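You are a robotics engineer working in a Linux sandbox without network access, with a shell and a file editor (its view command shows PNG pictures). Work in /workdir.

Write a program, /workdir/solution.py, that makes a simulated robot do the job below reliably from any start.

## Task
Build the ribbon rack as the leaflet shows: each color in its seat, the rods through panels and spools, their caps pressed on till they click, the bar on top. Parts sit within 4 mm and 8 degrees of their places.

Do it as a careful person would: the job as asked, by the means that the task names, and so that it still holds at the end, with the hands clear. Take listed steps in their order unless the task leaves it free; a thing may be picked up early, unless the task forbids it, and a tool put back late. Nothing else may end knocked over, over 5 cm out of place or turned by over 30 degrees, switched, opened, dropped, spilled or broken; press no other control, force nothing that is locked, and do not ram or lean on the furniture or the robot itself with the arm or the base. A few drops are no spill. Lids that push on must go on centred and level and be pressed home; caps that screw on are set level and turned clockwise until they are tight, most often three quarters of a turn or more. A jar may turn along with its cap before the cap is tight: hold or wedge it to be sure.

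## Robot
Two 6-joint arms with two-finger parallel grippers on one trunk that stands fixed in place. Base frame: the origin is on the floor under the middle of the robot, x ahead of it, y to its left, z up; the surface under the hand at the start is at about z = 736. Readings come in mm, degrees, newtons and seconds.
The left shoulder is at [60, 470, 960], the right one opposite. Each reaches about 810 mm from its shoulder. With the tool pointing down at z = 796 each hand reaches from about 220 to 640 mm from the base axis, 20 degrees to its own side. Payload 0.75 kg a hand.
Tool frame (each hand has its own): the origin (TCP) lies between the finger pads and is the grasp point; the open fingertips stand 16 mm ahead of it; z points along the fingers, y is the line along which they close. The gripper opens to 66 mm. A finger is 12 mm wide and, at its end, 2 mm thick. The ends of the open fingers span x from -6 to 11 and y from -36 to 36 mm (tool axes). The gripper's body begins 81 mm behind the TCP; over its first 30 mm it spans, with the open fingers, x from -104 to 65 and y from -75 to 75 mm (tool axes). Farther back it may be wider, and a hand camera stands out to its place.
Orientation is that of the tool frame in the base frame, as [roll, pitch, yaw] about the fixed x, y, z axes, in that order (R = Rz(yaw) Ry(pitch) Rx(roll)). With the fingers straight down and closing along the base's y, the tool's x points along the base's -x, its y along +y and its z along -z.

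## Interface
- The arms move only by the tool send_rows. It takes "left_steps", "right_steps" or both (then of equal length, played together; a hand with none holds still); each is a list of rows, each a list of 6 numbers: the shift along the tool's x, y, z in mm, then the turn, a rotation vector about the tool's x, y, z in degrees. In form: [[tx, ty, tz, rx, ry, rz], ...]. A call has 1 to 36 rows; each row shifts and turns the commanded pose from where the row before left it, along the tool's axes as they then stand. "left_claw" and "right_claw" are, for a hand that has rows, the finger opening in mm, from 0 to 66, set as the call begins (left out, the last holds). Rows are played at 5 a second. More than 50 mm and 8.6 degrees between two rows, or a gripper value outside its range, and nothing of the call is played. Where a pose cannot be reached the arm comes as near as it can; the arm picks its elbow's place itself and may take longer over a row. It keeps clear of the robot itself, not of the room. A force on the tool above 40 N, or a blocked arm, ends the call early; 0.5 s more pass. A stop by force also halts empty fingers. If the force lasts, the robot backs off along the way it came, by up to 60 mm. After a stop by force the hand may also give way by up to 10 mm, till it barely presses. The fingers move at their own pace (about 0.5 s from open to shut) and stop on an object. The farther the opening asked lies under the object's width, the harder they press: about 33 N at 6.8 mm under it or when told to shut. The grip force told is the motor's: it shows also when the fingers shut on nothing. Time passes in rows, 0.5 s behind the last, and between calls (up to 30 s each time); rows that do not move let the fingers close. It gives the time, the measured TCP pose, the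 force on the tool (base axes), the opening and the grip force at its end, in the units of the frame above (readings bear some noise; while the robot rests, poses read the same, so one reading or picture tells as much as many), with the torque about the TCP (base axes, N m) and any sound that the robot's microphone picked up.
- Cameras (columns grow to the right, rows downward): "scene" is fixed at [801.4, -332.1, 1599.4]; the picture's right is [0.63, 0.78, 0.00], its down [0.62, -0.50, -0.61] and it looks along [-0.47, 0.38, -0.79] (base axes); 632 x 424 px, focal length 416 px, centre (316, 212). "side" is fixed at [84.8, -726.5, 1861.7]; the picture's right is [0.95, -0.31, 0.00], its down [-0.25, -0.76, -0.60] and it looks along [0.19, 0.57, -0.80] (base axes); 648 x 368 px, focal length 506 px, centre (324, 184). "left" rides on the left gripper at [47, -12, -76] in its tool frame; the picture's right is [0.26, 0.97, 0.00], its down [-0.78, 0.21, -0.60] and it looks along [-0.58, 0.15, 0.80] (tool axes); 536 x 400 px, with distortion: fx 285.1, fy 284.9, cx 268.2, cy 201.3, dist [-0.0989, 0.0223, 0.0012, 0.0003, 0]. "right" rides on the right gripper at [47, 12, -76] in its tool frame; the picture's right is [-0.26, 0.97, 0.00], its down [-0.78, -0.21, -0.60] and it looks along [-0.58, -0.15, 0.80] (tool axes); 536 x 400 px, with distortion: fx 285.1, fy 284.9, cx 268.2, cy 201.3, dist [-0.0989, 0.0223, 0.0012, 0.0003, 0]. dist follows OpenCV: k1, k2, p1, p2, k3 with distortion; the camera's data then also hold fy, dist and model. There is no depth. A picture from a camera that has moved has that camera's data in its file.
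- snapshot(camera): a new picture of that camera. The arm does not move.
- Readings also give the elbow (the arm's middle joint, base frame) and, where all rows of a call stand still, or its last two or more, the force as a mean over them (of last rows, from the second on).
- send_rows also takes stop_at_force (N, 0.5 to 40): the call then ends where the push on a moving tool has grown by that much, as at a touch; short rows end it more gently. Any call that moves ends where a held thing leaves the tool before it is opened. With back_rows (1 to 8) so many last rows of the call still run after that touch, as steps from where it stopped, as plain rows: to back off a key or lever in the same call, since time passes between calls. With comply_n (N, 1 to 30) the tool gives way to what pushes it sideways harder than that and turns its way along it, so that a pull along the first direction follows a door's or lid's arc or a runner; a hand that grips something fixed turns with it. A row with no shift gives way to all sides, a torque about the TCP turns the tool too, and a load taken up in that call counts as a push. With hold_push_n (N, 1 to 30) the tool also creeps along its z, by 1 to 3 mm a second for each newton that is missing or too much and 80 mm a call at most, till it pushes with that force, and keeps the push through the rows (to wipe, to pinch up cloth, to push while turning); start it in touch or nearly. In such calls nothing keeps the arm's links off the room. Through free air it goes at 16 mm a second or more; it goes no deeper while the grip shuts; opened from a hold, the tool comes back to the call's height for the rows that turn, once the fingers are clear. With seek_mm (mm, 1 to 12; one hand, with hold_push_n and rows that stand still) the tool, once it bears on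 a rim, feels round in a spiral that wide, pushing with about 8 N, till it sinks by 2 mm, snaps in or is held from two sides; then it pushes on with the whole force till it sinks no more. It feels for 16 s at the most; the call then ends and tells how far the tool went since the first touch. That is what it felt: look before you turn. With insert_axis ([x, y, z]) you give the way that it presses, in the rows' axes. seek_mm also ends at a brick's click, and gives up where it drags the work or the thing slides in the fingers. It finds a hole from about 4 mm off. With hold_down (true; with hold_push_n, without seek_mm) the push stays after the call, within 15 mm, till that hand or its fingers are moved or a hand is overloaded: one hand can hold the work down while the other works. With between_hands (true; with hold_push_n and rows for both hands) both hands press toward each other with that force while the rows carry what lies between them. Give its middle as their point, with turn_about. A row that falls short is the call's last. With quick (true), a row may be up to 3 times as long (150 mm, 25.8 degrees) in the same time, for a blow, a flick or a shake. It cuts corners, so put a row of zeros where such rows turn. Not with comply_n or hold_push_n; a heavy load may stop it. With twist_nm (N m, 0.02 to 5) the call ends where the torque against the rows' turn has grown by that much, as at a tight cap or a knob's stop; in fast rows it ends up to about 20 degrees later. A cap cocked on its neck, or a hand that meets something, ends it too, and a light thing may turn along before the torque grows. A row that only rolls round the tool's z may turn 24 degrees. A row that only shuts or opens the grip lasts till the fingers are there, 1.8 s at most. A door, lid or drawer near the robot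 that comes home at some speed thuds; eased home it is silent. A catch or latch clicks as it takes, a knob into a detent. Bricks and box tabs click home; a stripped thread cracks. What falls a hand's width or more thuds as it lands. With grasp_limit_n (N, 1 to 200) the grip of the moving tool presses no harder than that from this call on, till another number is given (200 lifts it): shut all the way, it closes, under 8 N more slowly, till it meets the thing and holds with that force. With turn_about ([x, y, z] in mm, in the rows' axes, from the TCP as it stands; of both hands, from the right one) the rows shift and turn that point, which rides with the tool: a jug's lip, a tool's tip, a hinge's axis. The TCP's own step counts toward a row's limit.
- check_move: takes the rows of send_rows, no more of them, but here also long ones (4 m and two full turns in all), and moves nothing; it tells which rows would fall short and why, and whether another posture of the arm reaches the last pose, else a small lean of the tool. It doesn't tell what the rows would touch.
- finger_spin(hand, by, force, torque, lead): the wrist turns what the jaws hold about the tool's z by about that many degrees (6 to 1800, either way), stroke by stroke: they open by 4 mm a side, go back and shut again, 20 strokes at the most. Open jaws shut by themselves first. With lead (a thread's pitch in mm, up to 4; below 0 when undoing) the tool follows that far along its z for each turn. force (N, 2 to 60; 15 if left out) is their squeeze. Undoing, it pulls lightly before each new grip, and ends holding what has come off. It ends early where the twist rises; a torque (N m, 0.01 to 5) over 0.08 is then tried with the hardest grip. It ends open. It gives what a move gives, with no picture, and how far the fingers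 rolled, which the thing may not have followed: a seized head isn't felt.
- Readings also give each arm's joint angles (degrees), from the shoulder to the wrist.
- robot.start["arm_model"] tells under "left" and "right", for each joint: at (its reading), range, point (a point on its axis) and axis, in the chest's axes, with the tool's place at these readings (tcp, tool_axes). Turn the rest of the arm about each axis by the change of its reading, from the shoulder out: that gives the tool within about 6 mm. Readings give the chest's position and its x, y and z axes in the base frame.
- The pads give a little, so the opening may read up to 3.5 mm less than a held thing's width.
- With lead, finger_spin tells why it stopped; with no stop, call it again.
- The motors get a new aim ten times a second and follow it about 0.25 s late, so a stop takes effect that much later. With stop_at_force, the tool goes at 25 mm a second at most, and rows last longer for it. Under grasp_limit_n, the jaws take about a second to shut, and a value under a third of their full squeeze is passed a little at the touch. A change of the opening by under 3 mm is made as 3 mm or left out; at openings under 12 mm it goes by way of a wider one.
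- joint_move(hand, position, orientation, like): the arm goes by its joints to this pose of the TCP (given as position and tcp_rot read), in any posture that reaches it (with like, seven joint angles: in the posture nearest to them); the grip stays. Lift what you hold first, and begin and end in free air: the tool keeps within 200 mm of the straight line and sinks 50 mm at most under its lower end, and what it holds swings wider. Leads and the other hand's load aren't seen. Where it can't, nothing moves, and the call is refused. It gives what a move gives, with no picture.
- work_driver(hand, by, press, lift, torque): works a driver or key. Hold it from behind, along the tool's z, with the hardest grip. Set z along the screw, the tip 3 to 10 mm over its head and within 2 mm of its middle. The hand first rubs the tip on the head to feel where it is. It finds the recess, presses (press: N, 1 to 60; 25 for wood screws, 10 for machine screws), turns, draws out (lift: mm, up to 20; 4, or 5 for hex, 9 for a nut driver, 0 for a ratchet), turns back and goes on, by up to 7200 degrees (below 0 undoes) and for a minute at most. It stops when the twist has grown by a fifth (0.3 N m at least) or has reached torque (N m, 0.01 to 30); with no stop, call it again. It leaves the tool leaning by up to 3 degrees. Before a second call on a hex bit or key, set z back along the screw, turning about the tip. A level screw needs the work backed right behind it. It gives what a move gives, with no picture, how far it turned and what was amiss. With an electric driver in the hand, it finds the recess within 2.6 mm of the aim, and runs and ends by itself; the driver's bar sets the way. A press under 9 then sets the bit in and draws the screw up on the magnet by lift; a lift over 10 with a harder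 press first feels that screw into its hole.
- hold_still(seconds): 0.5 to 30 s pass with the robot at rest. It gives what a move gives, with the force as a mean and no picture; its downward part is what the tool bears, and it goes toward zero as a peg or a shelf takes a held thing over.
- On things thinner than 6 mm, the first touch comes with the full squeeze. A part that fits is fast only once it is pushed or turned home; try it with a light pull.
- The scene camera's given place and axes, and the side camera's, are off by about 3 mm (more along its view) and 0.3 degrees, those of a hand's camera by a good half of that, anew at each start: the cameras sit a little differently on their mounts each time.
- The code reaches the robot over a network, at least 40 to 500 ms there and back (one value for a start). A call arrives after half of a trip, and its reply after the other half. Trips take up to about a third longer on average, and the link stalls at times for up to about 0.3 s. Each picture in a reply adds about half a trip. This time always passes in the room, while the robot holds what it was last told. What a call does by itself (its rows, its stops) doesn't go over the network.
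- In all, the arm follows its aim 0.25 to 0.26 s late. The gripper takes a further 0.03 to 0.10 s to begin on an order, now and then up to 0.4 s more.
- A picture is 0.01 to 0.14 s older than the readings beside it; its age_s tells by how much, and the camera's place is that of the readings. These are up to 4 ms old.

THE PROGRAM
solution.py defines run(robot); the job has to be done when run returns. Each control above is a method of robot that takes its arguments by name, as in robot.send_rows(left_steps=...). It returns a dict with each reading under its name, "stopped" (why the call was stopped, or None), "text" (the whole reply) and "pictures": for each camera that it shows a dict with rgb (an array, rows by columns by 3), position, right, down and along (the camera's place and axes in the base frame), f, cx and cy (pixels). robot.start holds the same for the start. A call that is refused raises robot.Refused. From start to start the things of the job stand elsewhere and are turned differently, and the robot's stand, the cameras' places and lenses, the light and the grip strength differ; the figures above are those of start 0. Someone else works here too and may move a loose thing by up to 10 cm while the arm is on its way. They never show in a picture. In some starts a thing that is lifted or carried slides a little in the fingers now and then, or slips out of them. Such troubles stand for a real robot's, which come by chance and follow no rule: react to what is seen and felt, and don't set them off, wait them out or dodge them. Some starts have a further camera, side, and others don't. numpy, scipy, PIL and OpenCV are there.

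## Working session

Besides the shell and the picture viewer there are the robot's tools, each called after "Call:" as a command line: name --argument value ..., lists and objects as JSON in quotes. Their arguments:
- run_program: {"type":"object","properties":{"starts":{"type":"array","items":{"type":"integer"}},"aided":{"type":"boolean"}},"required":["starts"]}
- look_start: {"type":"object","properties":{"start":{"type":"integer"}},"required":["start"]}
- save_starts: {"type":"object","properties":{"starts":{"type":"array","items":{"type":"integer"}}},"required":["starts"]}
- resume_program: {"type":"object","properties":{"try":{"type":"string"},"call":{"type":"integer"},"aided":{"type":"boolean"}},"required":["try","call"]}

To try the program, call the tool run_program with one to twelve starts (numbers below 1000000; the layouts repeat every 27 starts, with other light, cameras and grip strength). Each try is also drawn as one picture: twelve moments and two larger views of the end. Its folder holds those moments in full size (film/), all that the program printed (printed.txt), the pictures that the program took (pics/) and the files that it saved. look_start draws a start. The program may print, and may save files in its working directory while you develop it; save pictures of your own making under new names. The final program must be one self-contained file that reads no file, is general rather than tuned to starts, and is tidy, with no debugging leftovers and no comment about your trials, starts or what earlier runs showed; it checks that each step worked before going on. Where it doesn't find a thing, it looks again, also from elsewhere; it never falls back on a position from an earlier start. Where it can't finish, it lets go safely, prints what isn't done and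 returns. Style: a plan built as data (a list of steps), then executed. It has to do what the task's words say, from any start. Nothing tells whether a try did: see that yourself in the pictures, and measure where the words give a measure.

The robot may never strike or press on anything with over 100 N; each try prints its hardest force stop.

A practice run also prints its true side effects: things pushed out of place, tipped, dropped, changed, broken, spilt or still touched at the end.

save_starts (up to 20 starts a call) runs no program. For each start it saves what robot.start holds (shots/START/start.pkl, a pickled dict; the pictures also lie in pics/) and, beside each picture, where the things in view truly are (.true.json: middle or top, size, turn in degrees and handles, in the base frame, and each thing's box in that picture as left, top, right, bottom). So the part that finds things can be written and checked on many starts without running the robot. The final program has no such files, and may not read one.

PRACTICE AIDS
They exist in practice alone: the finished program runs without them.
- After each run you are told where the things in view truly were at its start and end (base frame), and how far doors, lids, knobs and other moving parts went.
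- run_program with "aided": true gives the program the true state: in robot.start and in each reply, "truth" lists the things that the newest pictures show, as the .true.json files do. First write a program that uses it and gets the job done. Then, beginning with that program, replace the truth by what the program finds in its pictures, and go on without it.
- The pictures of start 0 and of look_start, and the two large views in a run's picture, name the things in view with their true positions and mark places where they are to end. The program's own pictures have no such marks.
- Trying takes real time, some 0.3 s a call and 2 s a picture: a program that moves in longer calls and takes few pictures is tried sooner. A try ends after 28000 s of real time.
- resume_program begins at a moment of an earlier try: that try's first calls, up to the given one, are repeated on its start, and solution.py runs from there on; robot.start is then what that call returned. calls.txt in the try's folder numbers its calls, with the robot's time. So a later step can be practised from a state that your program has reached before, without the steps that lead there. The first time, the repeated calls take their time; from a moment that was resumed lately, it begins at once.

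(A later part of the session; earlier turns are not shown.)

View /workdir/runs/003_start0/film.png

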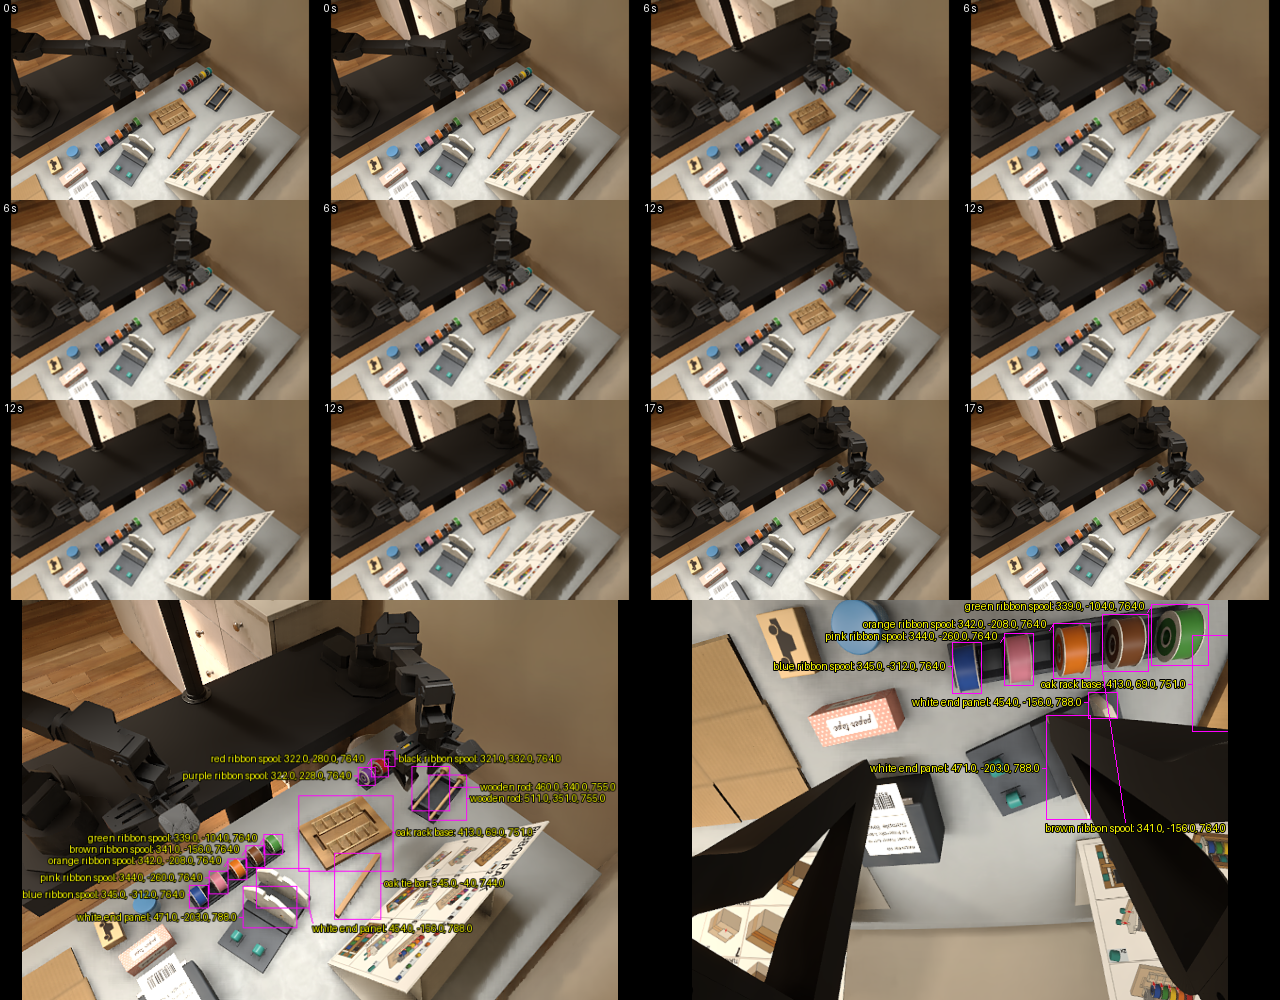

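```bash
cd /workdir && mkdir -p dev && cat > dev/kin.py <<'E'
import numpy as np
from scipy.spatial.transform import Rotation as Rot
def rx(a): c,s=np.cos(a),np.sin(a); return np.array([[1,0,0],[0,c,-s],[0,s,c]])
def ry(a): c,s=np.cos(a),np.sin(a); return np.array([[c,0,s],[0,1,0],[-s,0,c]])
def rz(a): c,s=np.cos(a),np.sin(a); return np.array([[c,-s,0],[s,c,0],[0,0,1]])
E
python3 - <<'E'
import pickle,numpy as np,json
from scipy.spatial.transform import Rotation as Rot
np.set_printoptions(precision=3,suppress=True,linewidth=150)
for s in (0,5):
  st=pickle.load(open(f'shots/{s}/start.pkl','rb'))
  for h in ('left','right'):
    m=st['arm_model'][h]
    P=np.array(m['point']);A=np.array(m['axis']);q=np.array(m['at']);t=np.array(m['tcp']);R=np.array(m['tool_axes']).T
    for i in range(7):
        if i==2: continue
        Q=Rot.from_rotvec(-np.radians(q[i])*A[i]/np.linalg.norm(A[i])).as_matrix()
        for j in range(i+1,7): P[j]=P[i]+Q@(P[j]-P[i]); A[j]=Q@A[j]
        t=P[i]+Q@(t-P[i]);R=Q@R
    if s==0: print(h,P,A,t,R,sep='\n')
    else: print(t)
for s in range(27,40):
    d=json.load(open(f'shots/{s}/pics/000_scene.true.json'))['things']
    e=json.load(open(f'shots/{s-27}/pics/000_scene.true.json'))['things']
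    d={t['name']:t for t in d};e={t['name']:t for t in e}
    print(s,[ (np.array(d[k]['centre'])-e[k]['centre'],d[k]['yaw']-e[k]['yaw']) for k in ('oak rack base','blue ribbon spool','oak tie bar') if k in d and k in e], d['oak rack base']['centre'] if 'oak rack base' in d else None)
E
```

```text
left
[[ 60.    470.    -48.   ]
 [ 60.    470.      0.   ]
 [ 60.    470.      0.   ]
 [119.566 469.946 299.983]
 [119.599 470.018 500.019]
 [119.557 470.035 599.976]
 [119.57  470.005 704.706]]
[[ 0.  0. -1.]
 [-0.  1.  0.]
 [ 0.  0.  0.]
 [-0.  1.  0.]
 [-0. -0. -1.]
 [-0.  1.  0.]
 [-0. -0. -1.]]
[119.537 469.987 799.733]
[[ 1.     0.001 -0.001]
 [-0.001  1.     0.   ]
 [ 0.001  0.     1.   ]]
right
[[  60.    -470.     -48.1  ]
 [  60.    -470.       0.   ]
 [  60.    -470.       0.   ]
 [ 119.612 -469.976  299.991]
 [ 119.63  -469.994  499.96 ]
 [ 119.639 -470.003  599.944]
 [ 119.617 -469.922  704.679]]
[[ 0.  0.  1.]
 [-0.  1.  0.]
 [ 0.  0.  0.]
 [-0.  1. -0.]
 [ 0.  0.  1.]
 [ 0.  1. -0.]
 [ 0.  0.  1.]]
[ 119.524 -469.941  799.71 ]
[[ 1.    -0.001 -0.001]
 [ 0.001  1.     0.   ]
 [ 0.001 -0.     1.   ]]
[119.354 470.018 799.708]
[ 119.525 -469.995  799.739]
27 [(array([   2., -150.,    8.]), 0.0), (array([   2., -150.,    8.]), 0.0), (array([   1., -151.,    8.]), 0.0)] [415.0, -81.0, 759.0]
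28 [(array([  5., 413., -10.]), 0.0), (array([  4., 412., -10.]), 0.0), (array([  5., 412., -10.]), 0.0)] [472.0, 460.0, 756.0]
29 [(array([ 0.,  0., -7.]), 0.0), (array([ 0.,  0., -7.]), 0.0), (array([ 0.,  0., -7.]), 0.0)] [515.0, -17.0, 757.0]
30 [(array([  26., -198.,   15.]), 0.0), (array([  25., -199.,   15.]), 0.0), (array([  26., -198.,   15.]), 0.0)] [407.0, 242.0, 764.0]
31 [(array([ 0.,  0., -2.]), 0.0), (array([ 0.,  0., -2.]), 0.0), (array([ 0.,  0., -2.]), 0.0)] [459.0, 25.0, 751.0]
32 [(array([0., 0., 0.]), 0.0), (array([0., 0., 0.]), 0.0), (array([0., 0., 0.]), 0.0)] [462.0, 98.0, 760.0]
33 [(array([ 0.,  0., -9.]), 0.0), (array([ 0.,  0., -9.]), 0.0), (array([ 0.,  0., -9.]), 0.0)] [468.0, 133.0, 748.0]
34 [(array([0., 0., 2.]), 0.0), (array([0., 0., 2.]), 0.0), (array([0., 0., 2.]), 0.0)] [439.0, 207.0, 764.0]
35 [(array([-1.,  0., -4.]), 1.0), (array([ 0.,  0., -4.]), 1.0), (array([ 0.,  0., -4.]), 0.0)] [427.0, 153.0, 749.0]
36 [(array([  0.,   0., -14.]), 0.0), (array([  0.,   0., -14.]), 0.0), (array([  0.,   0., -14.]), 0.0)] [464.0, 89.0, 750.0]
37 [(array([0., 0., 2.]), 0.0), (array([0., 0., 2.]), 0.0), (array([0., 0., 2.]), 0.0)] [448.0, 37.0, 754.0]
38 [(array([  0.,   0., -14.]), 0.0), (array([  0.,   0., -14.]), 0.0), (array([  0.,   0., -14.]), 0.0)] [506.0, 61.0, 750.0]
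39 [(array([ 0.,  0., 13.]), 0.0), (array([ 0.,  0., 13.]), 0.0), (array([ 0.,  0., 13.]), 0.0)] [473.0, -7.0, 761.0]
```

Call:
save_starts --starts '[40,41,42,43,44,45,46,47,48,49,50,51,52,53,54,55,56,57,58,59]'

```text
shots/40: start.pkl, pics/000_scene.true.json, pics/000_right.true.json, pics/000_left.true.json, pics/000_side.true.json
shots/41: start.pkl, pics/000_scene.true.json, pics/000_right.true.json, pics/000_left.true.json, pics/000_side.true.json
shots/42: start.pkl, pics/000_scene.true.json, pics/000_right.true.json, pics/000_left.true.json, pics/000_side.true.json
shots/43: start.pkl, pics/000_scene.true.json, pics/000_right.true.json, pics/000_left.true.json, pics/000_side.true.json
shots/44: start.pkl, pics/000_scene.true.json, pics/000_right.true.json, pics/000_left.true.json, pics/000_side.true.json
shots/45: start.pkl, pics/000_scene.true.json, pics/000_right.true.json, pics/000_left.true.json, pics/000_side.true.json
shots/46: start.pkl, pics/000_scene.true.json, pics/000_right.true.json, pics/000_left.true.json, pics/000_side.true.json
shots/47: start.pkl, pics/000_scene.true.json, pics/000_right.true.json, pics/000_left.true.json, pics/000_side.true.json
shots/48: start.pkl, pics/000_scene.true.json, pics/000_right.true.json, pics/000_left.true.json, pics/000_side.true.json
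shots/49: start.pkl, pics/000_scene.true.json, pics/000_right.true.json, pics/000_left.true.json, pics/000_side.true.json
shots/50: start.pkl, pics/000_scene.true.json, pics/000_right.true.json, pics/000_left.true.json, pics/000_side.true.json
shots/51: start.pkl, pics/000_scene.true.json, pics/000_right.true.json, pics/000_left.true.json, pics/000_side.true.json
shots/52: start.pkl, pics/000_scene.true.json, pics/000_right.true.json, pics/000_left.true.json, pics/000_side.true.json
shots/53: start.pkl, pics/000_scene.true.json, pics/000_right.true.json, pics/000_left.true.json, pics/000_side.true.json
shots/54: start.pkl, pics/000_scene.true.json, pics/000_right.true.json, pics/000_left.true.json, pics/000_side.true.json
shots/55: start.pkl, pics/000_scene.true.json, pics/000_right.true.json, pics/000_left.true.json, pics/000_side.true.json
shots/56: start.pkl, pics/000_scene.true.json, pics/000_right.true.json, pics/000_left.true.json, pics/000_side.true.json
shots/57: start.pkl, pics/000_scene.true.json, pics/000_right.true.json, pics/000_left.true.json, pics/000_side.true.json
shots/58: start.pkl, pics/000_scene.true.json, pics/000_right.true.json, pics/000_left.true.json, pics/000_side.true.json
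shots/59: start.pkl, pics/000_scene.true.json, pics/000_right.true.json, pics/000_left.true.json, pics/000_side.true.json
```

Call:
save_starts --starts '[60,61,62,63,64,65,66,67,68,69,70,71,72,73,74,75,76,77,78,79]'

```text
shots/60: start.pkl, pics/000_scene.true.json, pics/000_right.true.json, pics/000_left.true.json, pics/000_side.true.json
shots/61: start.pkl, pics/000_scene.true.json, pics/000_right.true.json, pics/000_left.true.json, pics/000_side.true.json
shots/62: start.pkl, pics/000_scene.true.json, pics/000_right.true.json, pics/000_left.true.json, pics/000_side.true.json
shots/63: start.pkl, pics/000_scene.true.json, pics/000_right.true.json, pics/000_left.true.json, pics/000_side.true.json
shots/64: start.pkl, pics/000_scene.true.json, pics/000_right.true.json, pics/000_left.true.json, pics/000_side.true.json
shots/65: start.pkl, pics/000_scene.true.json, pics/000_right.true.json, pics/000_left.true.json, pics/000_side.true.json
shots/66: start.pkl, pics/000_scene.true.json, pics/000_right.true.json, pics/000_left.true.json, pics/000_side.true.json
shots/67: start.pkl, pics/000_scene.true.json, pics/000_right.true.json, pics/000_left.true.json, pics/000_side.true.json
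shots/68: start.pkl, pics/000_scene.true.json, pics/000_right.true.json, pics/000_left.true.json, pics/000_side.true.json
shots/69: start.pkl, pics/000_scene.true.json, pics/000_right.true.json, pics/000_left.true.json, pics/000_side.true.json
shots/70: start.pkl, pics/000_scene.true.json, pics/000_right.true.json, pics/000_left.true.json, pics/000_side.true.json
shots/71: start.pkl, pics/000_scene.true.json, pics/000_right.true.json, pics/000_left.true.json, pics/000_side.true.json
shots/72: start.pkl, pics/000_scene.true.json, pics/000_right.true.json, pics/000_left.true.json, pics/000_side.true.json
shots/73: start.pkl, pics/000_scene.true.json, pics/000_right.true.json, pics/000_left.true.json, pics/000_side.true.json
shots/74: start.pkl, pics/000_scene.true.json, pics/000_right.true.json, pics/000_left.true.json, pics/000_side.true.json
shots/75: start.pkl, pics/000_scene.true.json, pics/000_right.true.json, pics/000_left.true.json, pics/000_side.true.json
shots/76: start.pkl, pics/000_scene.true.json, pics/000_right.true.json, pics/000_left.true.json, pics/000_side.true.json
shots/77: start.pkl, pics/000_scene.true.json, pics/000_right.true.json, pics/000_left.true.json, pics/000_side.true.json
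shots/78: start.pkl, pics/000_scene.true.json, pics/000_right.true.json, pics/000_left.true.json, pics/000_side.true.json
shots/79: start.pkl, pics/000_scene.true.json, pics/000_right.true.json, pics/000_left.true.json, pics/000_side.true.json
```

Call:
save_starts --starts '[80,81,82,83,84,85,86,87,88,89,90,91,92,93,94,95,96,97,98,99]'

```text
shots/80: start.pkl, pics/000_scene.true.json, pics/000_right.true.json, pics/000_left.true.json, pics/000_side.true.json
shots/81: start.pkl, pics/000_scene.true.json, pics/000_right.true.json, pics/000_left.true.json, pics/000_side.true.json
shots/82: start.pkl, pics/000_scene.true.json, pics/000_right.true.json, pics/000_left.true.json, pics/000_side.true.json
shots/83: start.pkl, pics/000_scene.true.json, pics/000_right.true.json, pics/000_left.true.json, pics/000_side.true.json
shots/84: start.pkl, pics/000_scene.true.json, pics/000_right.true.json, pics/000_left.true.json, pics/000_side.true.json
shots/85: start.pkl, pics/000_scene.true.json, pics/000_right.true.json, pics/000_left.true.json, pics/000_side.true.json
shots/86: start.pkl, pics/000_scene.true.json, pics/000_right.true.json, pics/000_left.true.json, pics/000_side.true.json
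shots/87: start.pkl, pics/000_scene.true.json, pics/000_right.true.json, pics/000_left.true.json, pics/000_side.true.json
shots/88: start.pkl, pics/000_scene.true.json, pics/000_right.true.json, pics/000_left.true.json, pics/000_side.true.json
shots/89: start.pkl, pics/000_scene.true.json, pics/000_right.true.json, pics/000_left.true.json, pics/000_side.true.json
shots/90: start.pkl, pics/000_scene.true.json, pics/000_right.true.json, pics/000_left.true.json, pics/000_side.true.json
shots/91: start.pkl, pics/000_scene.true.json, pics/000_right.true.json, pics/000_left.true.json, pics/000_side.true.json
shots/92: start.pkl, pics/000_scene.true.json, pics/000_right.true.json, pics/000_left.true.json, pics/000_side.true.json
shots/93: start.pkl, pics/000_scene.true.json, pics/000_right.true.json, pics/000_left.true.json, pics/000_side.true.json
shots/94: start.pkl, pics/000_scene.true.json, pics/000_right.true.json, pics/000_left.true.json, pics/000_side.true.json
shots/95: start.pkl, pics/000_scene.true.json, pics/000_right.true.json, pics/000_left.true.json, pics/000_side.true.json
shots/96: start.pkl, pics/000_scene.true.json, pics/000_right.true.json, pics/000_left.true.json, pics/000_side.true.json
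shots/97: start.pkl, pics/000_scene.true.json, pics/000_right.true.json, pics/000_left.true.json, pics/000_side.true.json
shots/98: start.pkl, pics/000_scene.true.json, pics/000_right.true.json, pics/000_left.true.json, pics/000_side.true.json
shots/99: start.pkl, pics/000_scene.true.json, pics/000_right.true.json, pics/000_left.true.json, pics/000_side.true.json
```

```bash
cd /workdir && cat > dev/util.py <<'E'
import json,pickle,numpy as np
def truth(s):
    T={}
    for c in ['scene','side','left','right']:
        try: d=json.load(open(f'/workdir/shots/{s}/pics/000_{c}.true.json'))
        except Exception: continue
        for t in d['things']:
            T.setdefault((t['name'],tuple(t['centre'])),t)
    return list(T.values())
def start(s): return pickle.load(open(f'/workdir/shots/{s}/start.pkl','rb'))
E
cd dev; python3 - <<'E'
from util import *
names=set()
for l in range(27):
    out=[]
    for s in range(l,100,27):
        T=truth(s); names|={t['name'] for t in T}
        b=[t for t in T if 'base' in t['name']][0]
        out.append(f"{s}:({b['centre'][0]:.0f},{b['centre'][1]:.0f},{b['centre'][2]:.0f};{b['yaw']:.0f})")
    print(*out)
print(names)
E
```

```text
0:(413,69,751;-98) 27:(415,-81,759;-98) 54:(413,69,750;-98) 81:(413,69,751;-98)
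1:(467,47,766;-80) 28:(472,460,756;-80) 55:(467,47,762;-80) 82:(472,460,756;-80)
2:(515,-17,764;-85) 29:(515,-17,757;-85) 56:(459,80,746;-85) 83:(459,80,750;-85)
3:(381,440,749;-81) 30:(407,242,764;-81) 57:(381,440,751;-81) 84:(381,440,746;-81)
4:(459,25,753;117) 31:(459,25,751;117) 58:(459,25,747;117) 85:(459,25,761;117)
5:(462,98,760;-76) 32:(462,98,760;-76) 59:(462,98,750;-76) 86:(462,98,747;-76)
6:(468,133,757;-72) 33:(468,133,748;-72) 60:(468,133,754;-72) 87:(468,133,757;-72)
7:(439,207,762;-86) 34:(439,207,764;-86) 61:(439,207,760;-86) 88:(439,207,749;-86)
8:(428,153,753;-81) 35:(427,153,749;-80) 62:(428,153,749;-81) 89:(427,153,759;-80)
9:(464,89,764;-80) 36:(464,89,750;-80) 63:(464,89,760;-80) 90:(464,89,759;-80)
10:(448,37,752;-85) 37:(448,37,754;-85) 64:(448,37,753;-85) 91:(448,37,748;-85)
11:(506,61,764;-83) 38:(506,61,750;-83) 65:(506,61,753;-83) 92:(506,61,763;-83)
12:(473,-7,748;92) 39:(473,-7,761;92) 66:(473,-7,755;92) 93:(473,-7,748;92)
13:(467,44,766;109) 40:(467,44,752;109) 67:(467,44,763;109) 94:(467,44,760;109)
14:(452,121,749;-86) 41:(452,120,749;-86) 68:(452,120,760;-86) 95:(452,121,749;-86)
15:(470,35,748;-90) 42:(451,133,763;-90) 69:(470,35,749;-90) 96:(451,133,759;-90)
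16:(465,114,761;13) 43:(465,114,758;13) 70:(465,114,751;13) 97:(465,114,753;13)
17:(454,90,749;-81) 44:(454,90,763;-81) 71:(454,90,763;-81) 98:(454,90,759;-81)
18:(458,93,752;-81) 45:(458,93,766;-81) 72:(458,93,762;-81) 99:(458,93,747;-81)
19:(520,26,753;-83) 46:(520,26,761;-83) 73:(520,26,760;-83)
20:(424,30,763;-88) 47:(424,30,756;-88) 74:(424,30,759;-88)
21:(509,64,759;-81) 48:(509,64,752;-81) 75:(509,64,759;-81)
22:(438,82,763;-82) 49:(438,82,761;-82) 76:(438,82,760;-82)
23:(427,-42,755;94) 50:(427,-42,758;94) 77:(427,-42,747;94)
24:(487,132,751;-93) 51:(487,132,763;-93) 78:(487,132,753;-93)
25:(440,20,756;-99) 52:(440,20,755;-99) 79:(440,21,747;-99)
26:(485,-38,757;-80) 53:(485,-38,755;-80) 80:(485,-38,757;-80)
{'brown ribbon spool', 'white end panel', 'wooden rod', 'orange ribbon spool', 'yellow ribbon spool', 'purple ribbon spool', 'oak tie bar', 'teal ribbon spool', 'blue ribbon spool', 'oak rack base', 'green ribbon spool', 'pink ribbon spool', 'red ribbon spool', 'black ribbon spool'}
```

```bash
cd /workdir && cat > dev/x_common.py <<'E'
import numpy as np, pickle, time, os
from scipy.spatial.transform import Rotation as Rot
np.set_printoptions(precision=2,suppress=True,linewidth=200)
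def rx(a): c,s=np.cos(a),np.sin(a); return np.array([[1,0,0],[0,c,-s],[0,s,c]])
def ry(a): c,s=np.cos(a),np.sin(a); return np.array([[c,0,s],[0,1,0],[-s,0,c]])
def rz(a): c,s=np.cos(a),np.sin(a); return np.array([[c,-s,0],[s,c,0],[0,0,1]])
D=np.pi/180
def TT(R,p):
    T=np.eye(4);T[:3,:3]=R;T[:3,3]=p;return T
def T_of(p, rpy): return TT(Rot.from_euler('xyz',rpy,degrees=True).as_matrix(),p)
SG={'left':-1,'right':1}
SH={'left':np.array([60,470,960.]),'right':np.array([60,-470,960.])}
LIM=np.array([[-175,175],[-104,70],[17,178],[-175,175],[-105,126],[-175,175]])*D
def fk(h,q):
    s=SG[h];R=rz(s*q[0]);p=SH[h]+R@(ry(q[1])@[59.55,0,300]+ry(q[1]+q[2])@[0,0,300])
    R=R@ry(q[1]+q[2])@rz(s*q[3])@ry(q[4])@rz(s*q[5]);return TT(R,p+199.75*R[:,2])
def ik(h,T):
    s=SG[h];w=T[:3,3]-199.75*T[:3,2]-SH[h];a=np.arctan2(w[1],w[0]);r=np.hypot(w[0],w[1]);d=np.hypot(r,w[2])
    L=np.hypot(59.55,300);o=np.arctan2(59.55,300)
    c=(d*d-L*L-300*300)/(2*L*300)
    if abs(c)>1: return None
    e=np.arccos(c);q2=np.arctan2(r,w[2])-np.arctan2(300*np.sin(e),L+300*np.cos(e))-o;q3=e+o
    M=(rz(a)@ry(q2+q3)).T@T[:3,:3]
    q=np.array([s*a,q2,q3,s*np.arctan2(M[1,2],M[0,2]),np.arccos(np.clip(M[2,2],-1,1)),s*np.arctan2(M[2,1],-M[2,0])])
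    return q if np.all((q>=LIM[:,0])&(q<=LIM[:,1])) else None
def down(yaw,lean=0,lean_dir=0):
    return rz(lean_dir*D)@ry(-lean*D)@rz((yaw-lean_dir)*D)@np.diag([-1.,1,-1])
def cam_T(h):
    s=SG[h];al=np.array([-0.58,-0.15*s,0.8]);al/=np.linalg.norm(al);r=np.array([-0.26*s,0.97,0]);r-=al*(al@r);r/=np.linalg.norm(r)
    return TT(np.c_[r,np.cross(al,r),al],[47,12*s,-76])
def view(h,target,dist,az,el):
    al=np.array([np.cos(az*D)*np.cos(el*D),np.sin(az*D)*np.cos(el*D),-np.sin(el*D)])
    r=np.array([-np.sin(az*D),np.cos(az*D),0])
    return TT(np.c_[r,np.cross(al,r),al],np.array(target)-dist*al)@np.linalg.inv(cam_T(h))
def rows_between(A,B,mm=40,deg=7):
    rv=Rot.from_matrix(A[:3,:3].T@B[:3,:3]).as_rotvec()
    d=B[:3,3]-A[:3,3]
    n=int(max(1,np.ceil(np.linalg.norm(d)/mm),np.ceil(np.degrees(np.linalg.norm(rv))/deg)))
    rows=[];R=A[:3,:3]
    for i in range(n):
        rows.append([*map(float,R.T@d/n),*map(float,np.degrees(rv)/n)])
        R=R@Rot.from_rotvec(rv/n).as_matrix()
    return rows
class X:
    def __init__(s,robot):
        s.robot=robot;s.r=robot.start;s.log=[];s.pics=[]
        s.cmd={h:T_of(s.r[h+'_position'],s.r[h+'_tcp_rot']) for h in SG}
        s.truth=s.r.get('truth')
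    def pose(s,h): return T_of(s.r[h+'_position'],s.r[h+'_tcp_rot'])
    def q(s,h): return np.array(s.r[h+'_joint angles'])[[0,1,3,4,5,6]]*D
    def go(s,h,B,mm=40,deg=7,pad=0,claw=None,**k):
        if ik(h,B) is None: print('unreachable',h,B[:3,3]);return None
        if claw is not None: k[h+'_claw']=claw
        s.r=s.robot.send_rows(**{h+'_steps':rows_between(s.cmd[h],B,mm,deg)+[[0]*6]*pad},**k);s.cmd[h]=B
        s.log.append(dict(h=h,cmd=B,r={a:b for a,b in s.r.items() if a not in('pictures',)}))
        if s.r['stopped']: print('STOP',s.r['stopped'])
        return s.r
    def snap(s,c,tag=''):
        r=s.robot.snapshot(camera=c)
        s.pics.append(dict(cam=c,tag=tag,pic=r['pictures'][c],truth=r.get('truth'),r={a:b for a,b in s.r.items() if a not in('pictures','truth','text')}))
    def save(s): pickle.dump(dict(log=s.log,pics=s.pics),open('log.pkl','wb'))
    def thing(s,n,i=0): return [t for t in s.truth if n in t['name']][i]
E
cat > dev/x1.py <<'E'
def run(robot):
    x=X(robot)
    x.go('right',TT(down(30),[300,-300,1050]))
    x.snap('scene');x.snap('side')
    for y in (440,350,530):
        for d,z,el in ((420,880,40),(260,880,40),(200,800,45),(200,980,35)):
            T=view('left',[760,y,z],d,0,el)
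            print(T[:3,3])
            if x.go('left',T): x.snap('left')
    x.save()
E
cat dev/x_common.py dev/x1.py > solution.py; python3 - <<'E'
import sys; sys.path.insert(0,'dev')
from util import *
import cv2
st=start(28)
cv2.imwrite('v/a.png',np.hstack([st['pictures']['scene']['rgb'][:400,:,::-1],st['pictures']['left']['rgb'][:,:,::-1]]))
print({k:v for k,v in st['pictures']['scene'].items() if k!='rgb'},{k:v for k,v in st['pictures']['left'].items() if k!='rgb'})
E
```

```text
{'position': array([ 357.1, -384.9, 1818.5]), 'right': array([ 0.989 , -0.1482,  0.    ]), 'down': array([-0.119 , -0.7938, -0.5965]), 'along': array([ 0.0884,  0.5899, -0.8026]), 'f': 582.5, 'cx': 316.0, 'cy': 212.0, 'age_s': 0.098} {'position': array([ 310.9,  395.2, 1071.1]), 'right': array([-0.2541,  0.9672,  0.0075]), 'down': array([0.7861, 0.2019, 0.5842]), 'along': array([ 0.5635,  0.1543, -0.8116]), 'f': 285.1, 'cx': 268.2, 'cy': 201.3, 'fy': 284.9, 'dist': array([-0.0989,  0.0223,  0.0012,  0.0003,  0.    ]), 'model': 'radial', 'age_s': 0.093}
```

View /workdir/v/a.png

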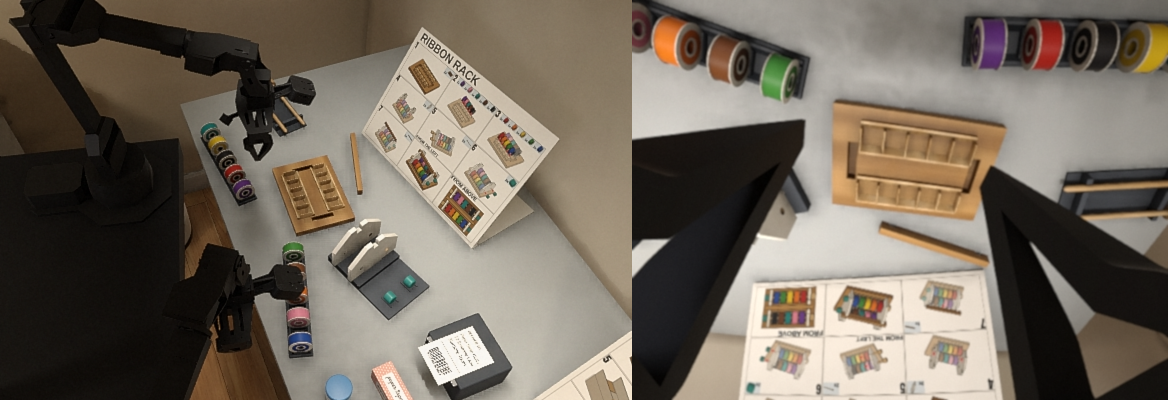

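```bash
cd /workdir && python3 - <<'E'
import sys; sys.path.insert(0,'dev')
from util import *
p=start(28)['pictures']['scene']
def ray(u,v): return p['along']+p['right']*(u-p['cx'])/p['f']+p['down']*(v-p['cy'])/p['f']
def on(u,v,z): r=ray(u,v); return p['position']+r*(z-p['position'][2])/r[2]
a,b=on(363,134,742),on(472,247,742);print(a,b,np.linalg.norm(a-b))
for z in (950,980,1000,1020,1050):
    a,b=on(420,28,z),on(559,138,z);print(a,b,np.linalg.norm(a-b))
E
```

```text
[631.36761365 634.27083732 742.        ] [801.48753706 260.29323223 742.        ] 410.8528172586856
[784.95505446 766.42846816 950.        ] [973.79821328 366.61358428 950.        ] 442.1692888496372
[770.17595068 726.65891831 980.        ] [952.49602975 340.65456583 980.        ] 426.8957382848828
[ 760.32321482  700.14588507 1000.        ] [ 938.29457406  323.34855352 1000.        ] 416.7133712417133
[ 750.47047897  673.63285184 1020.        ] [ 924.09311837  306.04254122 1020.        ] 406.53100419854366
[ 735.69137519  633.86330199 1050.        ] [ 902.79093484  280.08352276 1050.        ] 391.2574536337895
```

```bash
cd /workdir && cat > dev/x1.py <<'E'
def run(robot):
    x=X(robot)
    x.go('right',TT(down(30),[300,-300,1050]))
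    A=np.array([631,634,742.]);U=np.array([170,-374,0.]);V=np.array([127,54,268.])
    for u,v,d in ((.5,.5,330),(.17,.72,170),(.5,.72,170),(.83,.72,170),(.83,.43,170),(.5,.43,170),(.17,.43,170),(.17,.15,170),(.5,.15,170),(.83,.15,170)):
        for dd,az,el in ((0,20,35),(0,10,40),(0,0,40),(20,0,40),(40,0,35),(60,-10,35),(90,-10,35),(120,-10,30)):
            T=view('left',A+u*U+v*V,d+dd,az,el)
            C=T@cam_T('left')
            if ik('left',T) is not None: break
        print(T[:3,3],dd,az,el,ik('left',T))
        if x.go('left',T): x.snap('left')
    x.save()
E
cat dev/x_common.py dev/x1.py > solution.py
```

```text
(no output)
```

Call:
run_program --starts '[28]' --aided true

```text
start 28: the program ran to its end; ended at 20 s after 19 calls; force stops 0; side effects: none; picture: runs/007_start28/film.png
truly, at the start (base frame, mm): oak rack base middle [472.0, 460.0, 756.0], turned -80.0 degrees; red ribbon spool middle [297.0, 530.0, 769.0], turned -161.0 degrees; orange ribbon spool middle [401.0, 190.0, 769.0], turned 177.0 degrees; yellow ribbon spool middle [262.0, 628.0, 769.0], turned -161.0 degrees; green ribbon spool middle [407.0, 293.0, 769.0], turned 177.0 degrees; blue ribbon spool middle [394.0, 86.0, 769.0], turned 177.0 degrees; purple ribbon spool middle [314.0, 481.0, 769.0], turned -161.0 degrees; pink ribbon spool middle [397.0, 138.0, 769.0], turned 177.0 degrees; teal ribbon spool middle [245.0, 677.0, 769.0], turned -161.0 degrees; brown ribbon spool middle [404.0, 242.0, 769.0], turned 177.0 degrees; black ribbon spool middle [279.0, 579.0, 769.0], turned -161.0 degrees; white end panel middle [544.0, 291.0, 792.0], turned -58.0 degrees; white end panel middle [570.0, 248.0, 792.0], turned -58.0 degrees; wooden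 rod middle [398.0, 748.0, 760.0], turned -158.0 degrees; wooden rod middle [446.0, 768.0, 760.0], turned -158.0 degrees; oak tie bar middle [592.0, 542.0, 749.0], turned -95.0 degrees
truly, at the end (base frame, mm): oak rack base middle [472.0, 460.0, 756.0], turned -80.0 degrees; red ribbon spool middle [297.0, 530.0, 769.0], turned -161.0 degrees; orange ribbon spool middle [401.0, 190.0, 769.0], turned 177.0 degrees; yellow ribbon spool middle [262.0, 628.0, 769.0], turned -161.0 degrees; green ribbon spool middle [407.0, 293.0, 769.0], turned 177.0 degrees; blue ribbon spool middle [394.0, 86.0, 769.0], turned 177.0 degrees; purple ribbon spool middle [314.0, 481.0, 769.0], turned -161.0 degrees; pink ribbon spool middle [397.0, 138.0, 769.0], turned 177.0 degrees; teal ribbon spool middle [245.0, 677.0, 769.0], turned -161.0 degrees; brown ribbon spool middle [404.0, 242.0, 769.0], turned 177.0 degrees; black ribbon spool middle [279.0, 579.0, 769.0], turned -161.0 degrees; white end panel middle [544.0, 291.0, 792.0], turned -58.0 degrees; white end panel middle [570.0, 248.0, 792.0], turned -58.0 degrees; wooden rod middle [398.0, 748.0, 760.0], turned -158.0 degrees; wooden rod middle [446.0, 768.0, 760.0], turned -158.0 degrees; oak tie bar middle [597.0, 614.0, 749.0], turned -95.0 degrees
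[ 591.1   405.32 1008.2 ] 0 20 35 [ 0.18  0.44  1.16 -0.17  1.27  0.3 ]
[649.11 609.2  998.33] 40 0 35 [-0.26  0.75  0.65  0.08  1.43 -0.51]
[ 666.41  510.64 1027.01] 90 -10 35 [-0.09  0.87  0.33  0.08  1.63 -0.51]
[ 689.56  393.03 1029.18] 120 -10 30 None
unreachable left [ 689.56  393.03 1029.18]
[685.68 371.56 949.29] 90 -10 35 [ 0.16  0.92  0.51  0.    1.4  -0.28]
[705.37 446.36 897.67] 0 20 35 [ 0.08  1.06  0.41 -0.14  1.39  0.17]
[649.27 569.78 897.67] 0 20 35 [-0.15  0.72  1.05 -0.08  1.06 -0.03]
[613.71 554.66 822.63] 0 20 35 [-0.13  0.68  1.38 -0.11  0.77  0.03]
[669.81 431.24 822.63] 0 20 35 [ 0.11  0.88  1.   -0.17  0.98  0.28]
[688.92 331.58 845.57] 40 0 35 [ 0.24  1.01  0.68 -0.09  1.15  0.01]
```

```bash
cd /workdir && cat >> dev/util.py <<'E'
import cv2,glob
def lastrun(n=-1): return sorted(glob.glob('/workdir/runs/*'),key=lambda p:(int(p.split('/')[-1].split('_')[0]),p))[n]
def montage(ims,name,cols=3,scale=1):
    ims=[cv2.resize(i,None,fx=scale,fy=scale,interpolation=cv2.INTER_CUBIC if scale>1 else cv2.INTER_AREA) if scale!=1 else i for i in ims]
    h=max(i.shape[0] for i in ims);w=max(i.shape[1] for i in ims)
    n=-(-len(ims)//cols);M=np.zeros((n*h,cols*w,3),np.uint8)
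    for k,i in enumerate(ims): M[k//cols*h:k//cols*h+i.shape[0],k%cols*w:k%cols*w+i.shape[1]]=i
    cv2.imwrite('/workdir/v/'+name+'.png',M[:,:,::-1])
E
cd dev; python3 - <<'E'
from util import *
L=pickle.load(open(lastrun()+'/log.pkl','rb'))
montage([p['pic']['rgb'][::-1,::-1] for p in L['pics']],'a',3,1.2)
E
```

```text
(no output)
```

View /workdir/v/a.png

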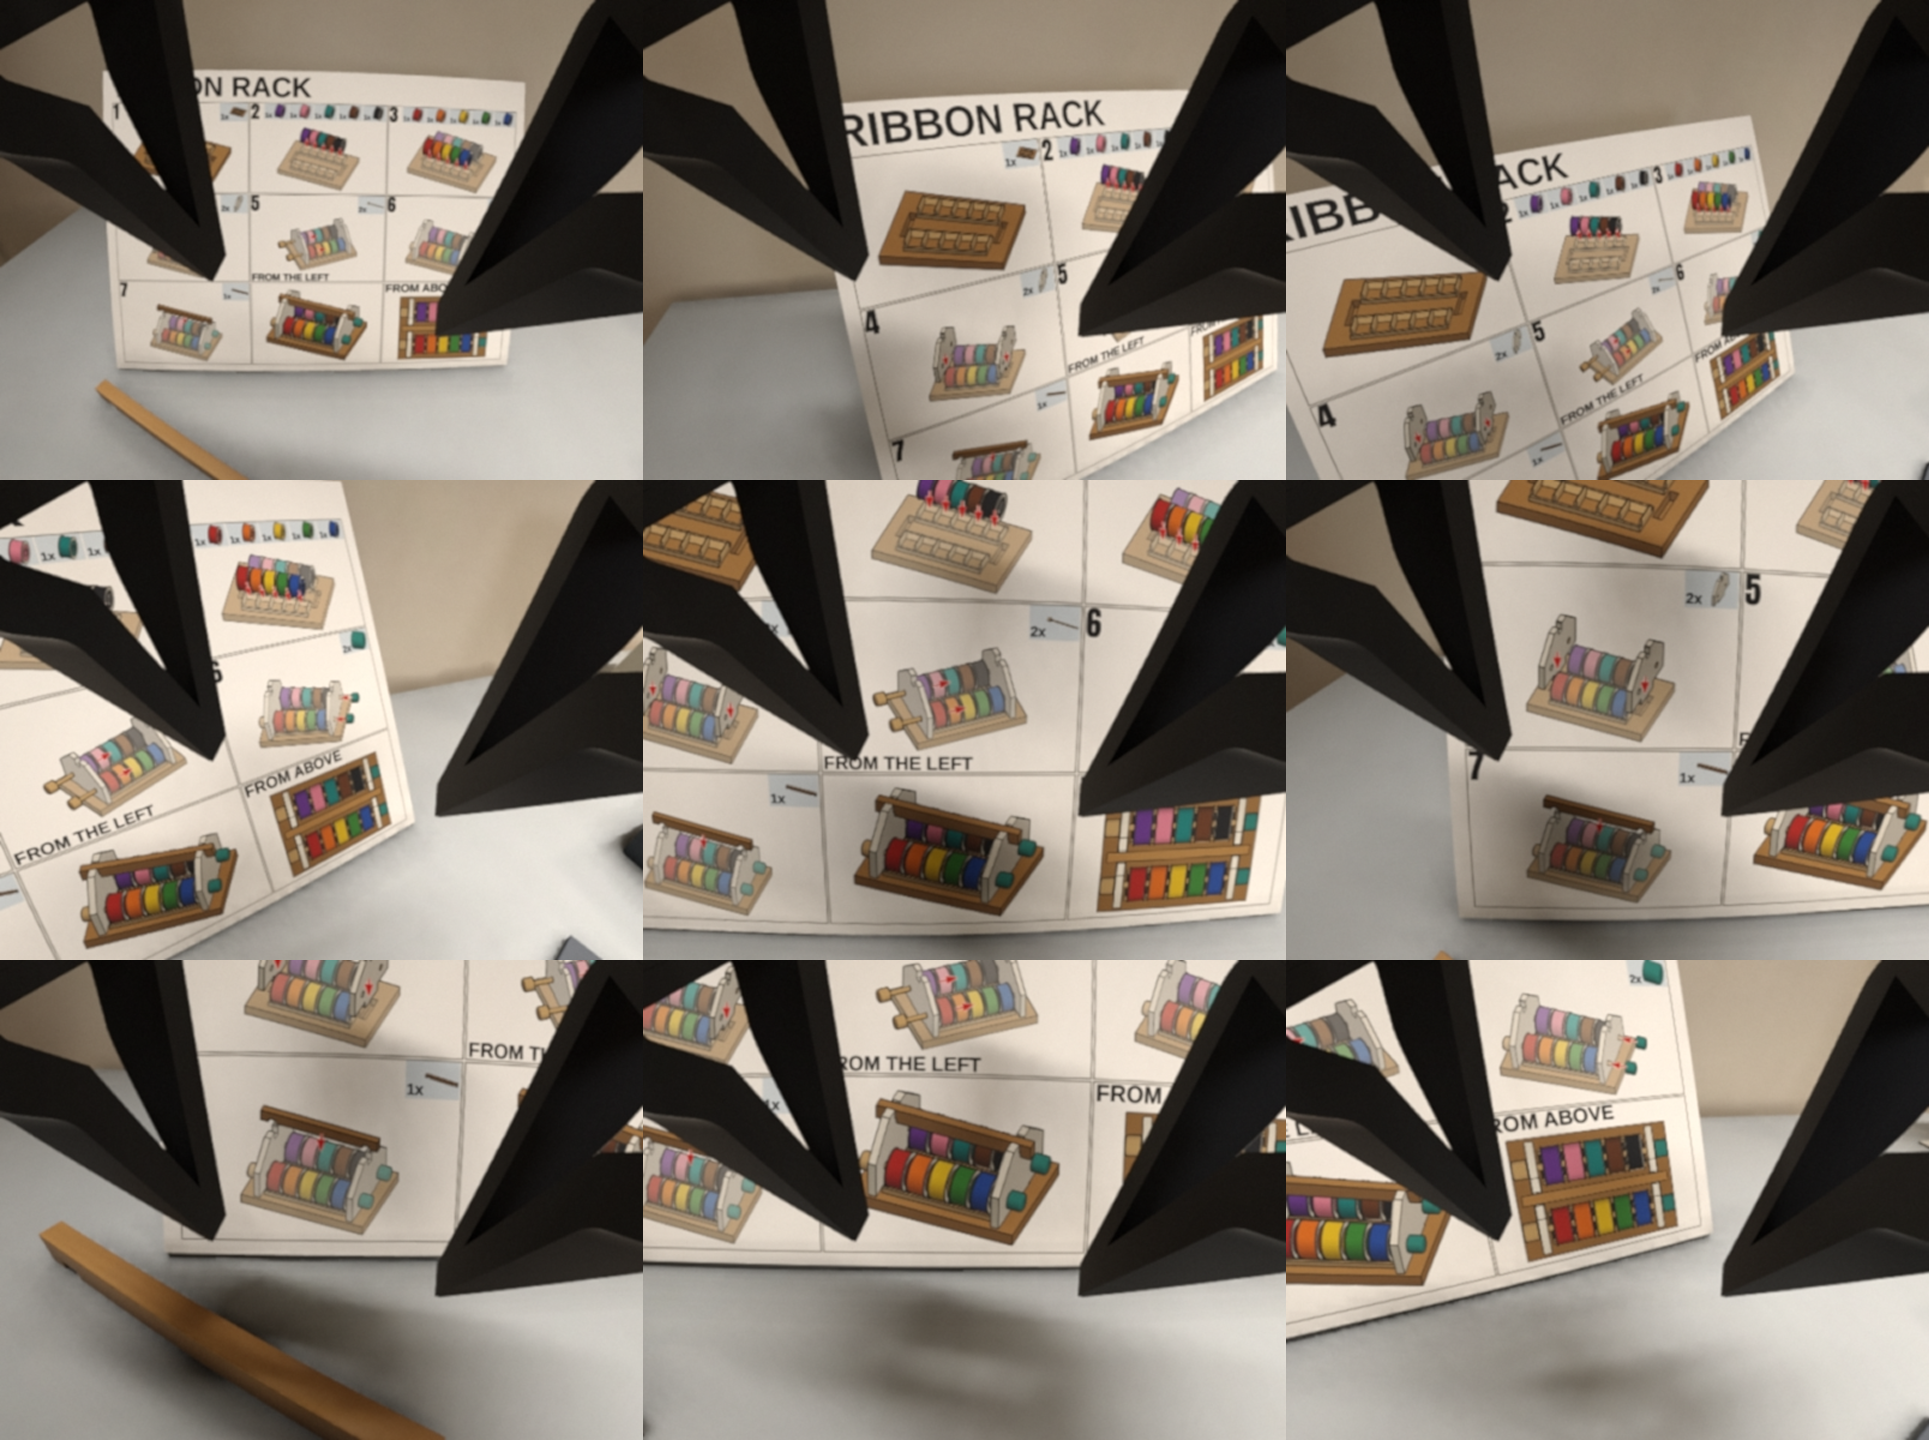

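```bash
cd /workdir && cat > dev/x1.py <<'E'
def run(robot):
    x=X(robot)
    x.go('right',TT(down(30),[300,-300,1050]))
    x.go('left',TT(down(30),[200,750,1050]))
    x.snap('scene');x.snap('side')
    x.truth=x.pics[0]['truth']
    P=[np.array(x.thing('panel',i)['centre']) for i in (0,1)]
    u=(P[1]-P[0])/np.linalg.norm(P[1]-P[0])
    rod=(np.array(x.thing('rod',0)['centre'])+x.thing('rod',1)['centre'])/2
    def tour(tag,c,views,zmin):
        for d,az,el in views:
            T=view('left',c,d,az,el)
            while T[2,3]<zmin: d+=5;T=view('left',c,d,az,el)
            if ik('left',T) is None: print('skip',tag,d,az,el);continue
            U=x.cmd['left'].copy();U[2,3]=max(U[2,3],900);x.go('left',U)
            U=T.copy();U[2,3]=max(U[2,3],900);x.go('left',U)
            x.go('left',T,pad=1);x.snap('left',tag)
    tour('rod',rod,[(200,20,80),(170,20,100),(170,-70,80),(170,110,80),(170,20,125),(170,-40,120),(170,80,120),(170,20,50)],815)
    tour('base',x.thing('base')['centre'],[(190,10,88),(140,10,88),(150,10,55),(150,10,120),(170,-80,88),(170,-80,55),(170,100,55),(170,55,60)],815)
    tour('bar',x.thing('bar')['centre'],[(150,-5,88),(150,-5,35),(150,-60,45)],800)
    tour('spool',x.thing('red')['centre'],[(130,19,88),(130,19,125),(130,-71,60),(130,70,60),(200,19,80)],825)
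    tour('panel',P[0],[(170,32,88),(170,-58,45),(170,-58,25),(170,-20,40),(170,32,45)],880)
    tour('cap',P[1]+u*85-[0,0,35],[(120,32,88),(120,32,50),(130,80,50),(130,110,60),(130,-58,110),(200,32,75),(130,-58,130)],810)
    x.save()
E
cat dev/x_common.py dev/x1.py > solution.py
```

```text
(no output)
```

Call:
run_program --starts '[82]' --aided true

```text
start 82: the program ran to its end; ended at 131 s after 103 calls; force stops 0; side effects: none; picture: runs/008_start82/film.png
truly, at the start (base frame, mm): oak rack base middle [472.0, 460.0, 756.0], turned -80.0 degrees; red ribbon spool middle [297.0, 530.0, 769.0], turned -161.0 degrees; orange ribbon spool middle [401.0, 190.0, 769.0], turned 177.0 degrees; yellow ribbon spool middle [262.0, 628.0, 769.0], turned -161.0 degrees; green ribbon spool middle [407.0, 293.0, 769.0], turned 177.0 degrees; blue ribbon spool middle [394.0, 86.0, 769.0], turned 177.0 degrees; purple ribbon spool middle [314.0, 481.0, 769.0], turned -161.0 degrees; pink ribbon spool middle [397.0, 138.0, 769.0], turned 177.0 degrees; teal ribbon spool middle [245.0, 677.0, 769.0], turned -161.0 degrees; brown ribbon spool middle [404.0, 242.0, 769.0], turned 177.0 degrees; black ribbon spool middle [279.0, 579.0, 769.0], turned -161.0 degrees; white end panel middle [544.0, 291.0, 792.0], turned -58.0 degrees; white end panel middle [570.0, 248.0, 792.0], turned -58.0 degrees; wooden rod middle [398.0, 748.0, 760.0], turned -158.0 degrees; wooden rod middle [446.0, 768.0, 760.0], turned -158.0 degrees; oak tie bar middle [592.0, 542.0, 749.0], turned -95.0 degrees
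truly, at the end (base frame, mm): oak rack base middle [469.0, 459.0, 756.0], turned -79.0 degrees; red ribbon spool middle [297.0, 530.0, 769.0], turned -161.0 degrees; orange ribbon spool middle [401.0, 190.0, 769.0], turned 177.0 degrees; yellow ribbon spool middle [262.0, 628.0, 769.0], turned -161.0 degrees; green ribbon spool middle [407.0, 293.0, 769.0], turned 177.0 degrees; blue ribbon spool middle [394.0, 86.0, 769.0], turned 177.0 degrees; purple ribbon spool middle [314.0, 481.0, 769.0], turned -161.0 degrees; pink ribbon spool middle [397.0, 138.0, 769.0], turned 177.0 degrees; teal ribbon spool middle [245.0, 677.0, 769.0], turned -161.0 degrees; brown ribbon spool middle [404.0, 242.0, 769.0], turned 177.0 degrees; black ribbon spool middle [279.0, 579.0, 769.0], turned -161.0 degrees; white end panel middle [544.0, 291.0, 792.0], turned -58.0 degrees; white end panel middle [570.0, 248.0, 792.0], turned -58.0 degrees; wooden rod middle [398.0, 748.0, 760.0], turned -158.0 degrees; wooden rod middle [446.0, 768.0, 760.0], turned -158.0 degrees; oak tie bar middle [592.0, 542.0, 749.0], turned -95.0 degrees
skip rod 170 20 100
skip rod 170 20 125
skip rod 170 80 120
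skip base 155 10 120
skip bar 150 -5 88
skip cap 145 32 88
unreachable left [568.73 146.87 900.  ]
skip cap 165 80 50
skip cap 155 110 60
skip cap 145 -58 110
skip cap 200 32 75
skip cap 155 -58 130
```

```bash
cd /workdir/dev; python3 - <<'E'
from util import *
L=pickle.load(open(lastrun()+'/log.pkl','rb'))
def lab(k):
    im=L['pics'][k]['pic']['rgb'][::-1,::-1].copy();cv2.putText(im,str(k),(5,25),0,0.8,(255,255,0),2);return im
print([(k,p['tag']) for k,p in enumerate(L['pics'])])
montage([lab(k) for k,p in enumerate(L['pics']) if p['tag'] in('base','bar')],'a',3,1.2)
montage([lab(k) for k,p in enumerate(L['pics']) if p['tag'] in('rod','spool')][:9],'b',3,1.2)
montage([lab(k) for k,p in enumerate(L['pics']) if p['tag'] in('panel','cap')],'c',3,1.2)
E
```

```text
[(0, ''), (1, ''), (2, 'rod'), (3, 'rod'), (4, 'rod'), (5, 'rod'), (6, 'rod'), (7, 'base'), (8, 'base'), (9, 'base'), (10, 'base'), (11, 'base'), (12, 'base'), (13, 'base'), (14, 'bar'), (15, 'bar'), (16, 'spool'), (17, 'spool'), (18, 'spool'), (19, 'spool'), (20, 'spool'), (21, 'panel'), (22, 'panel'), (23, 'panel'), (24, 'panel'), (25, 'panel'), (26, 'cap')]
```

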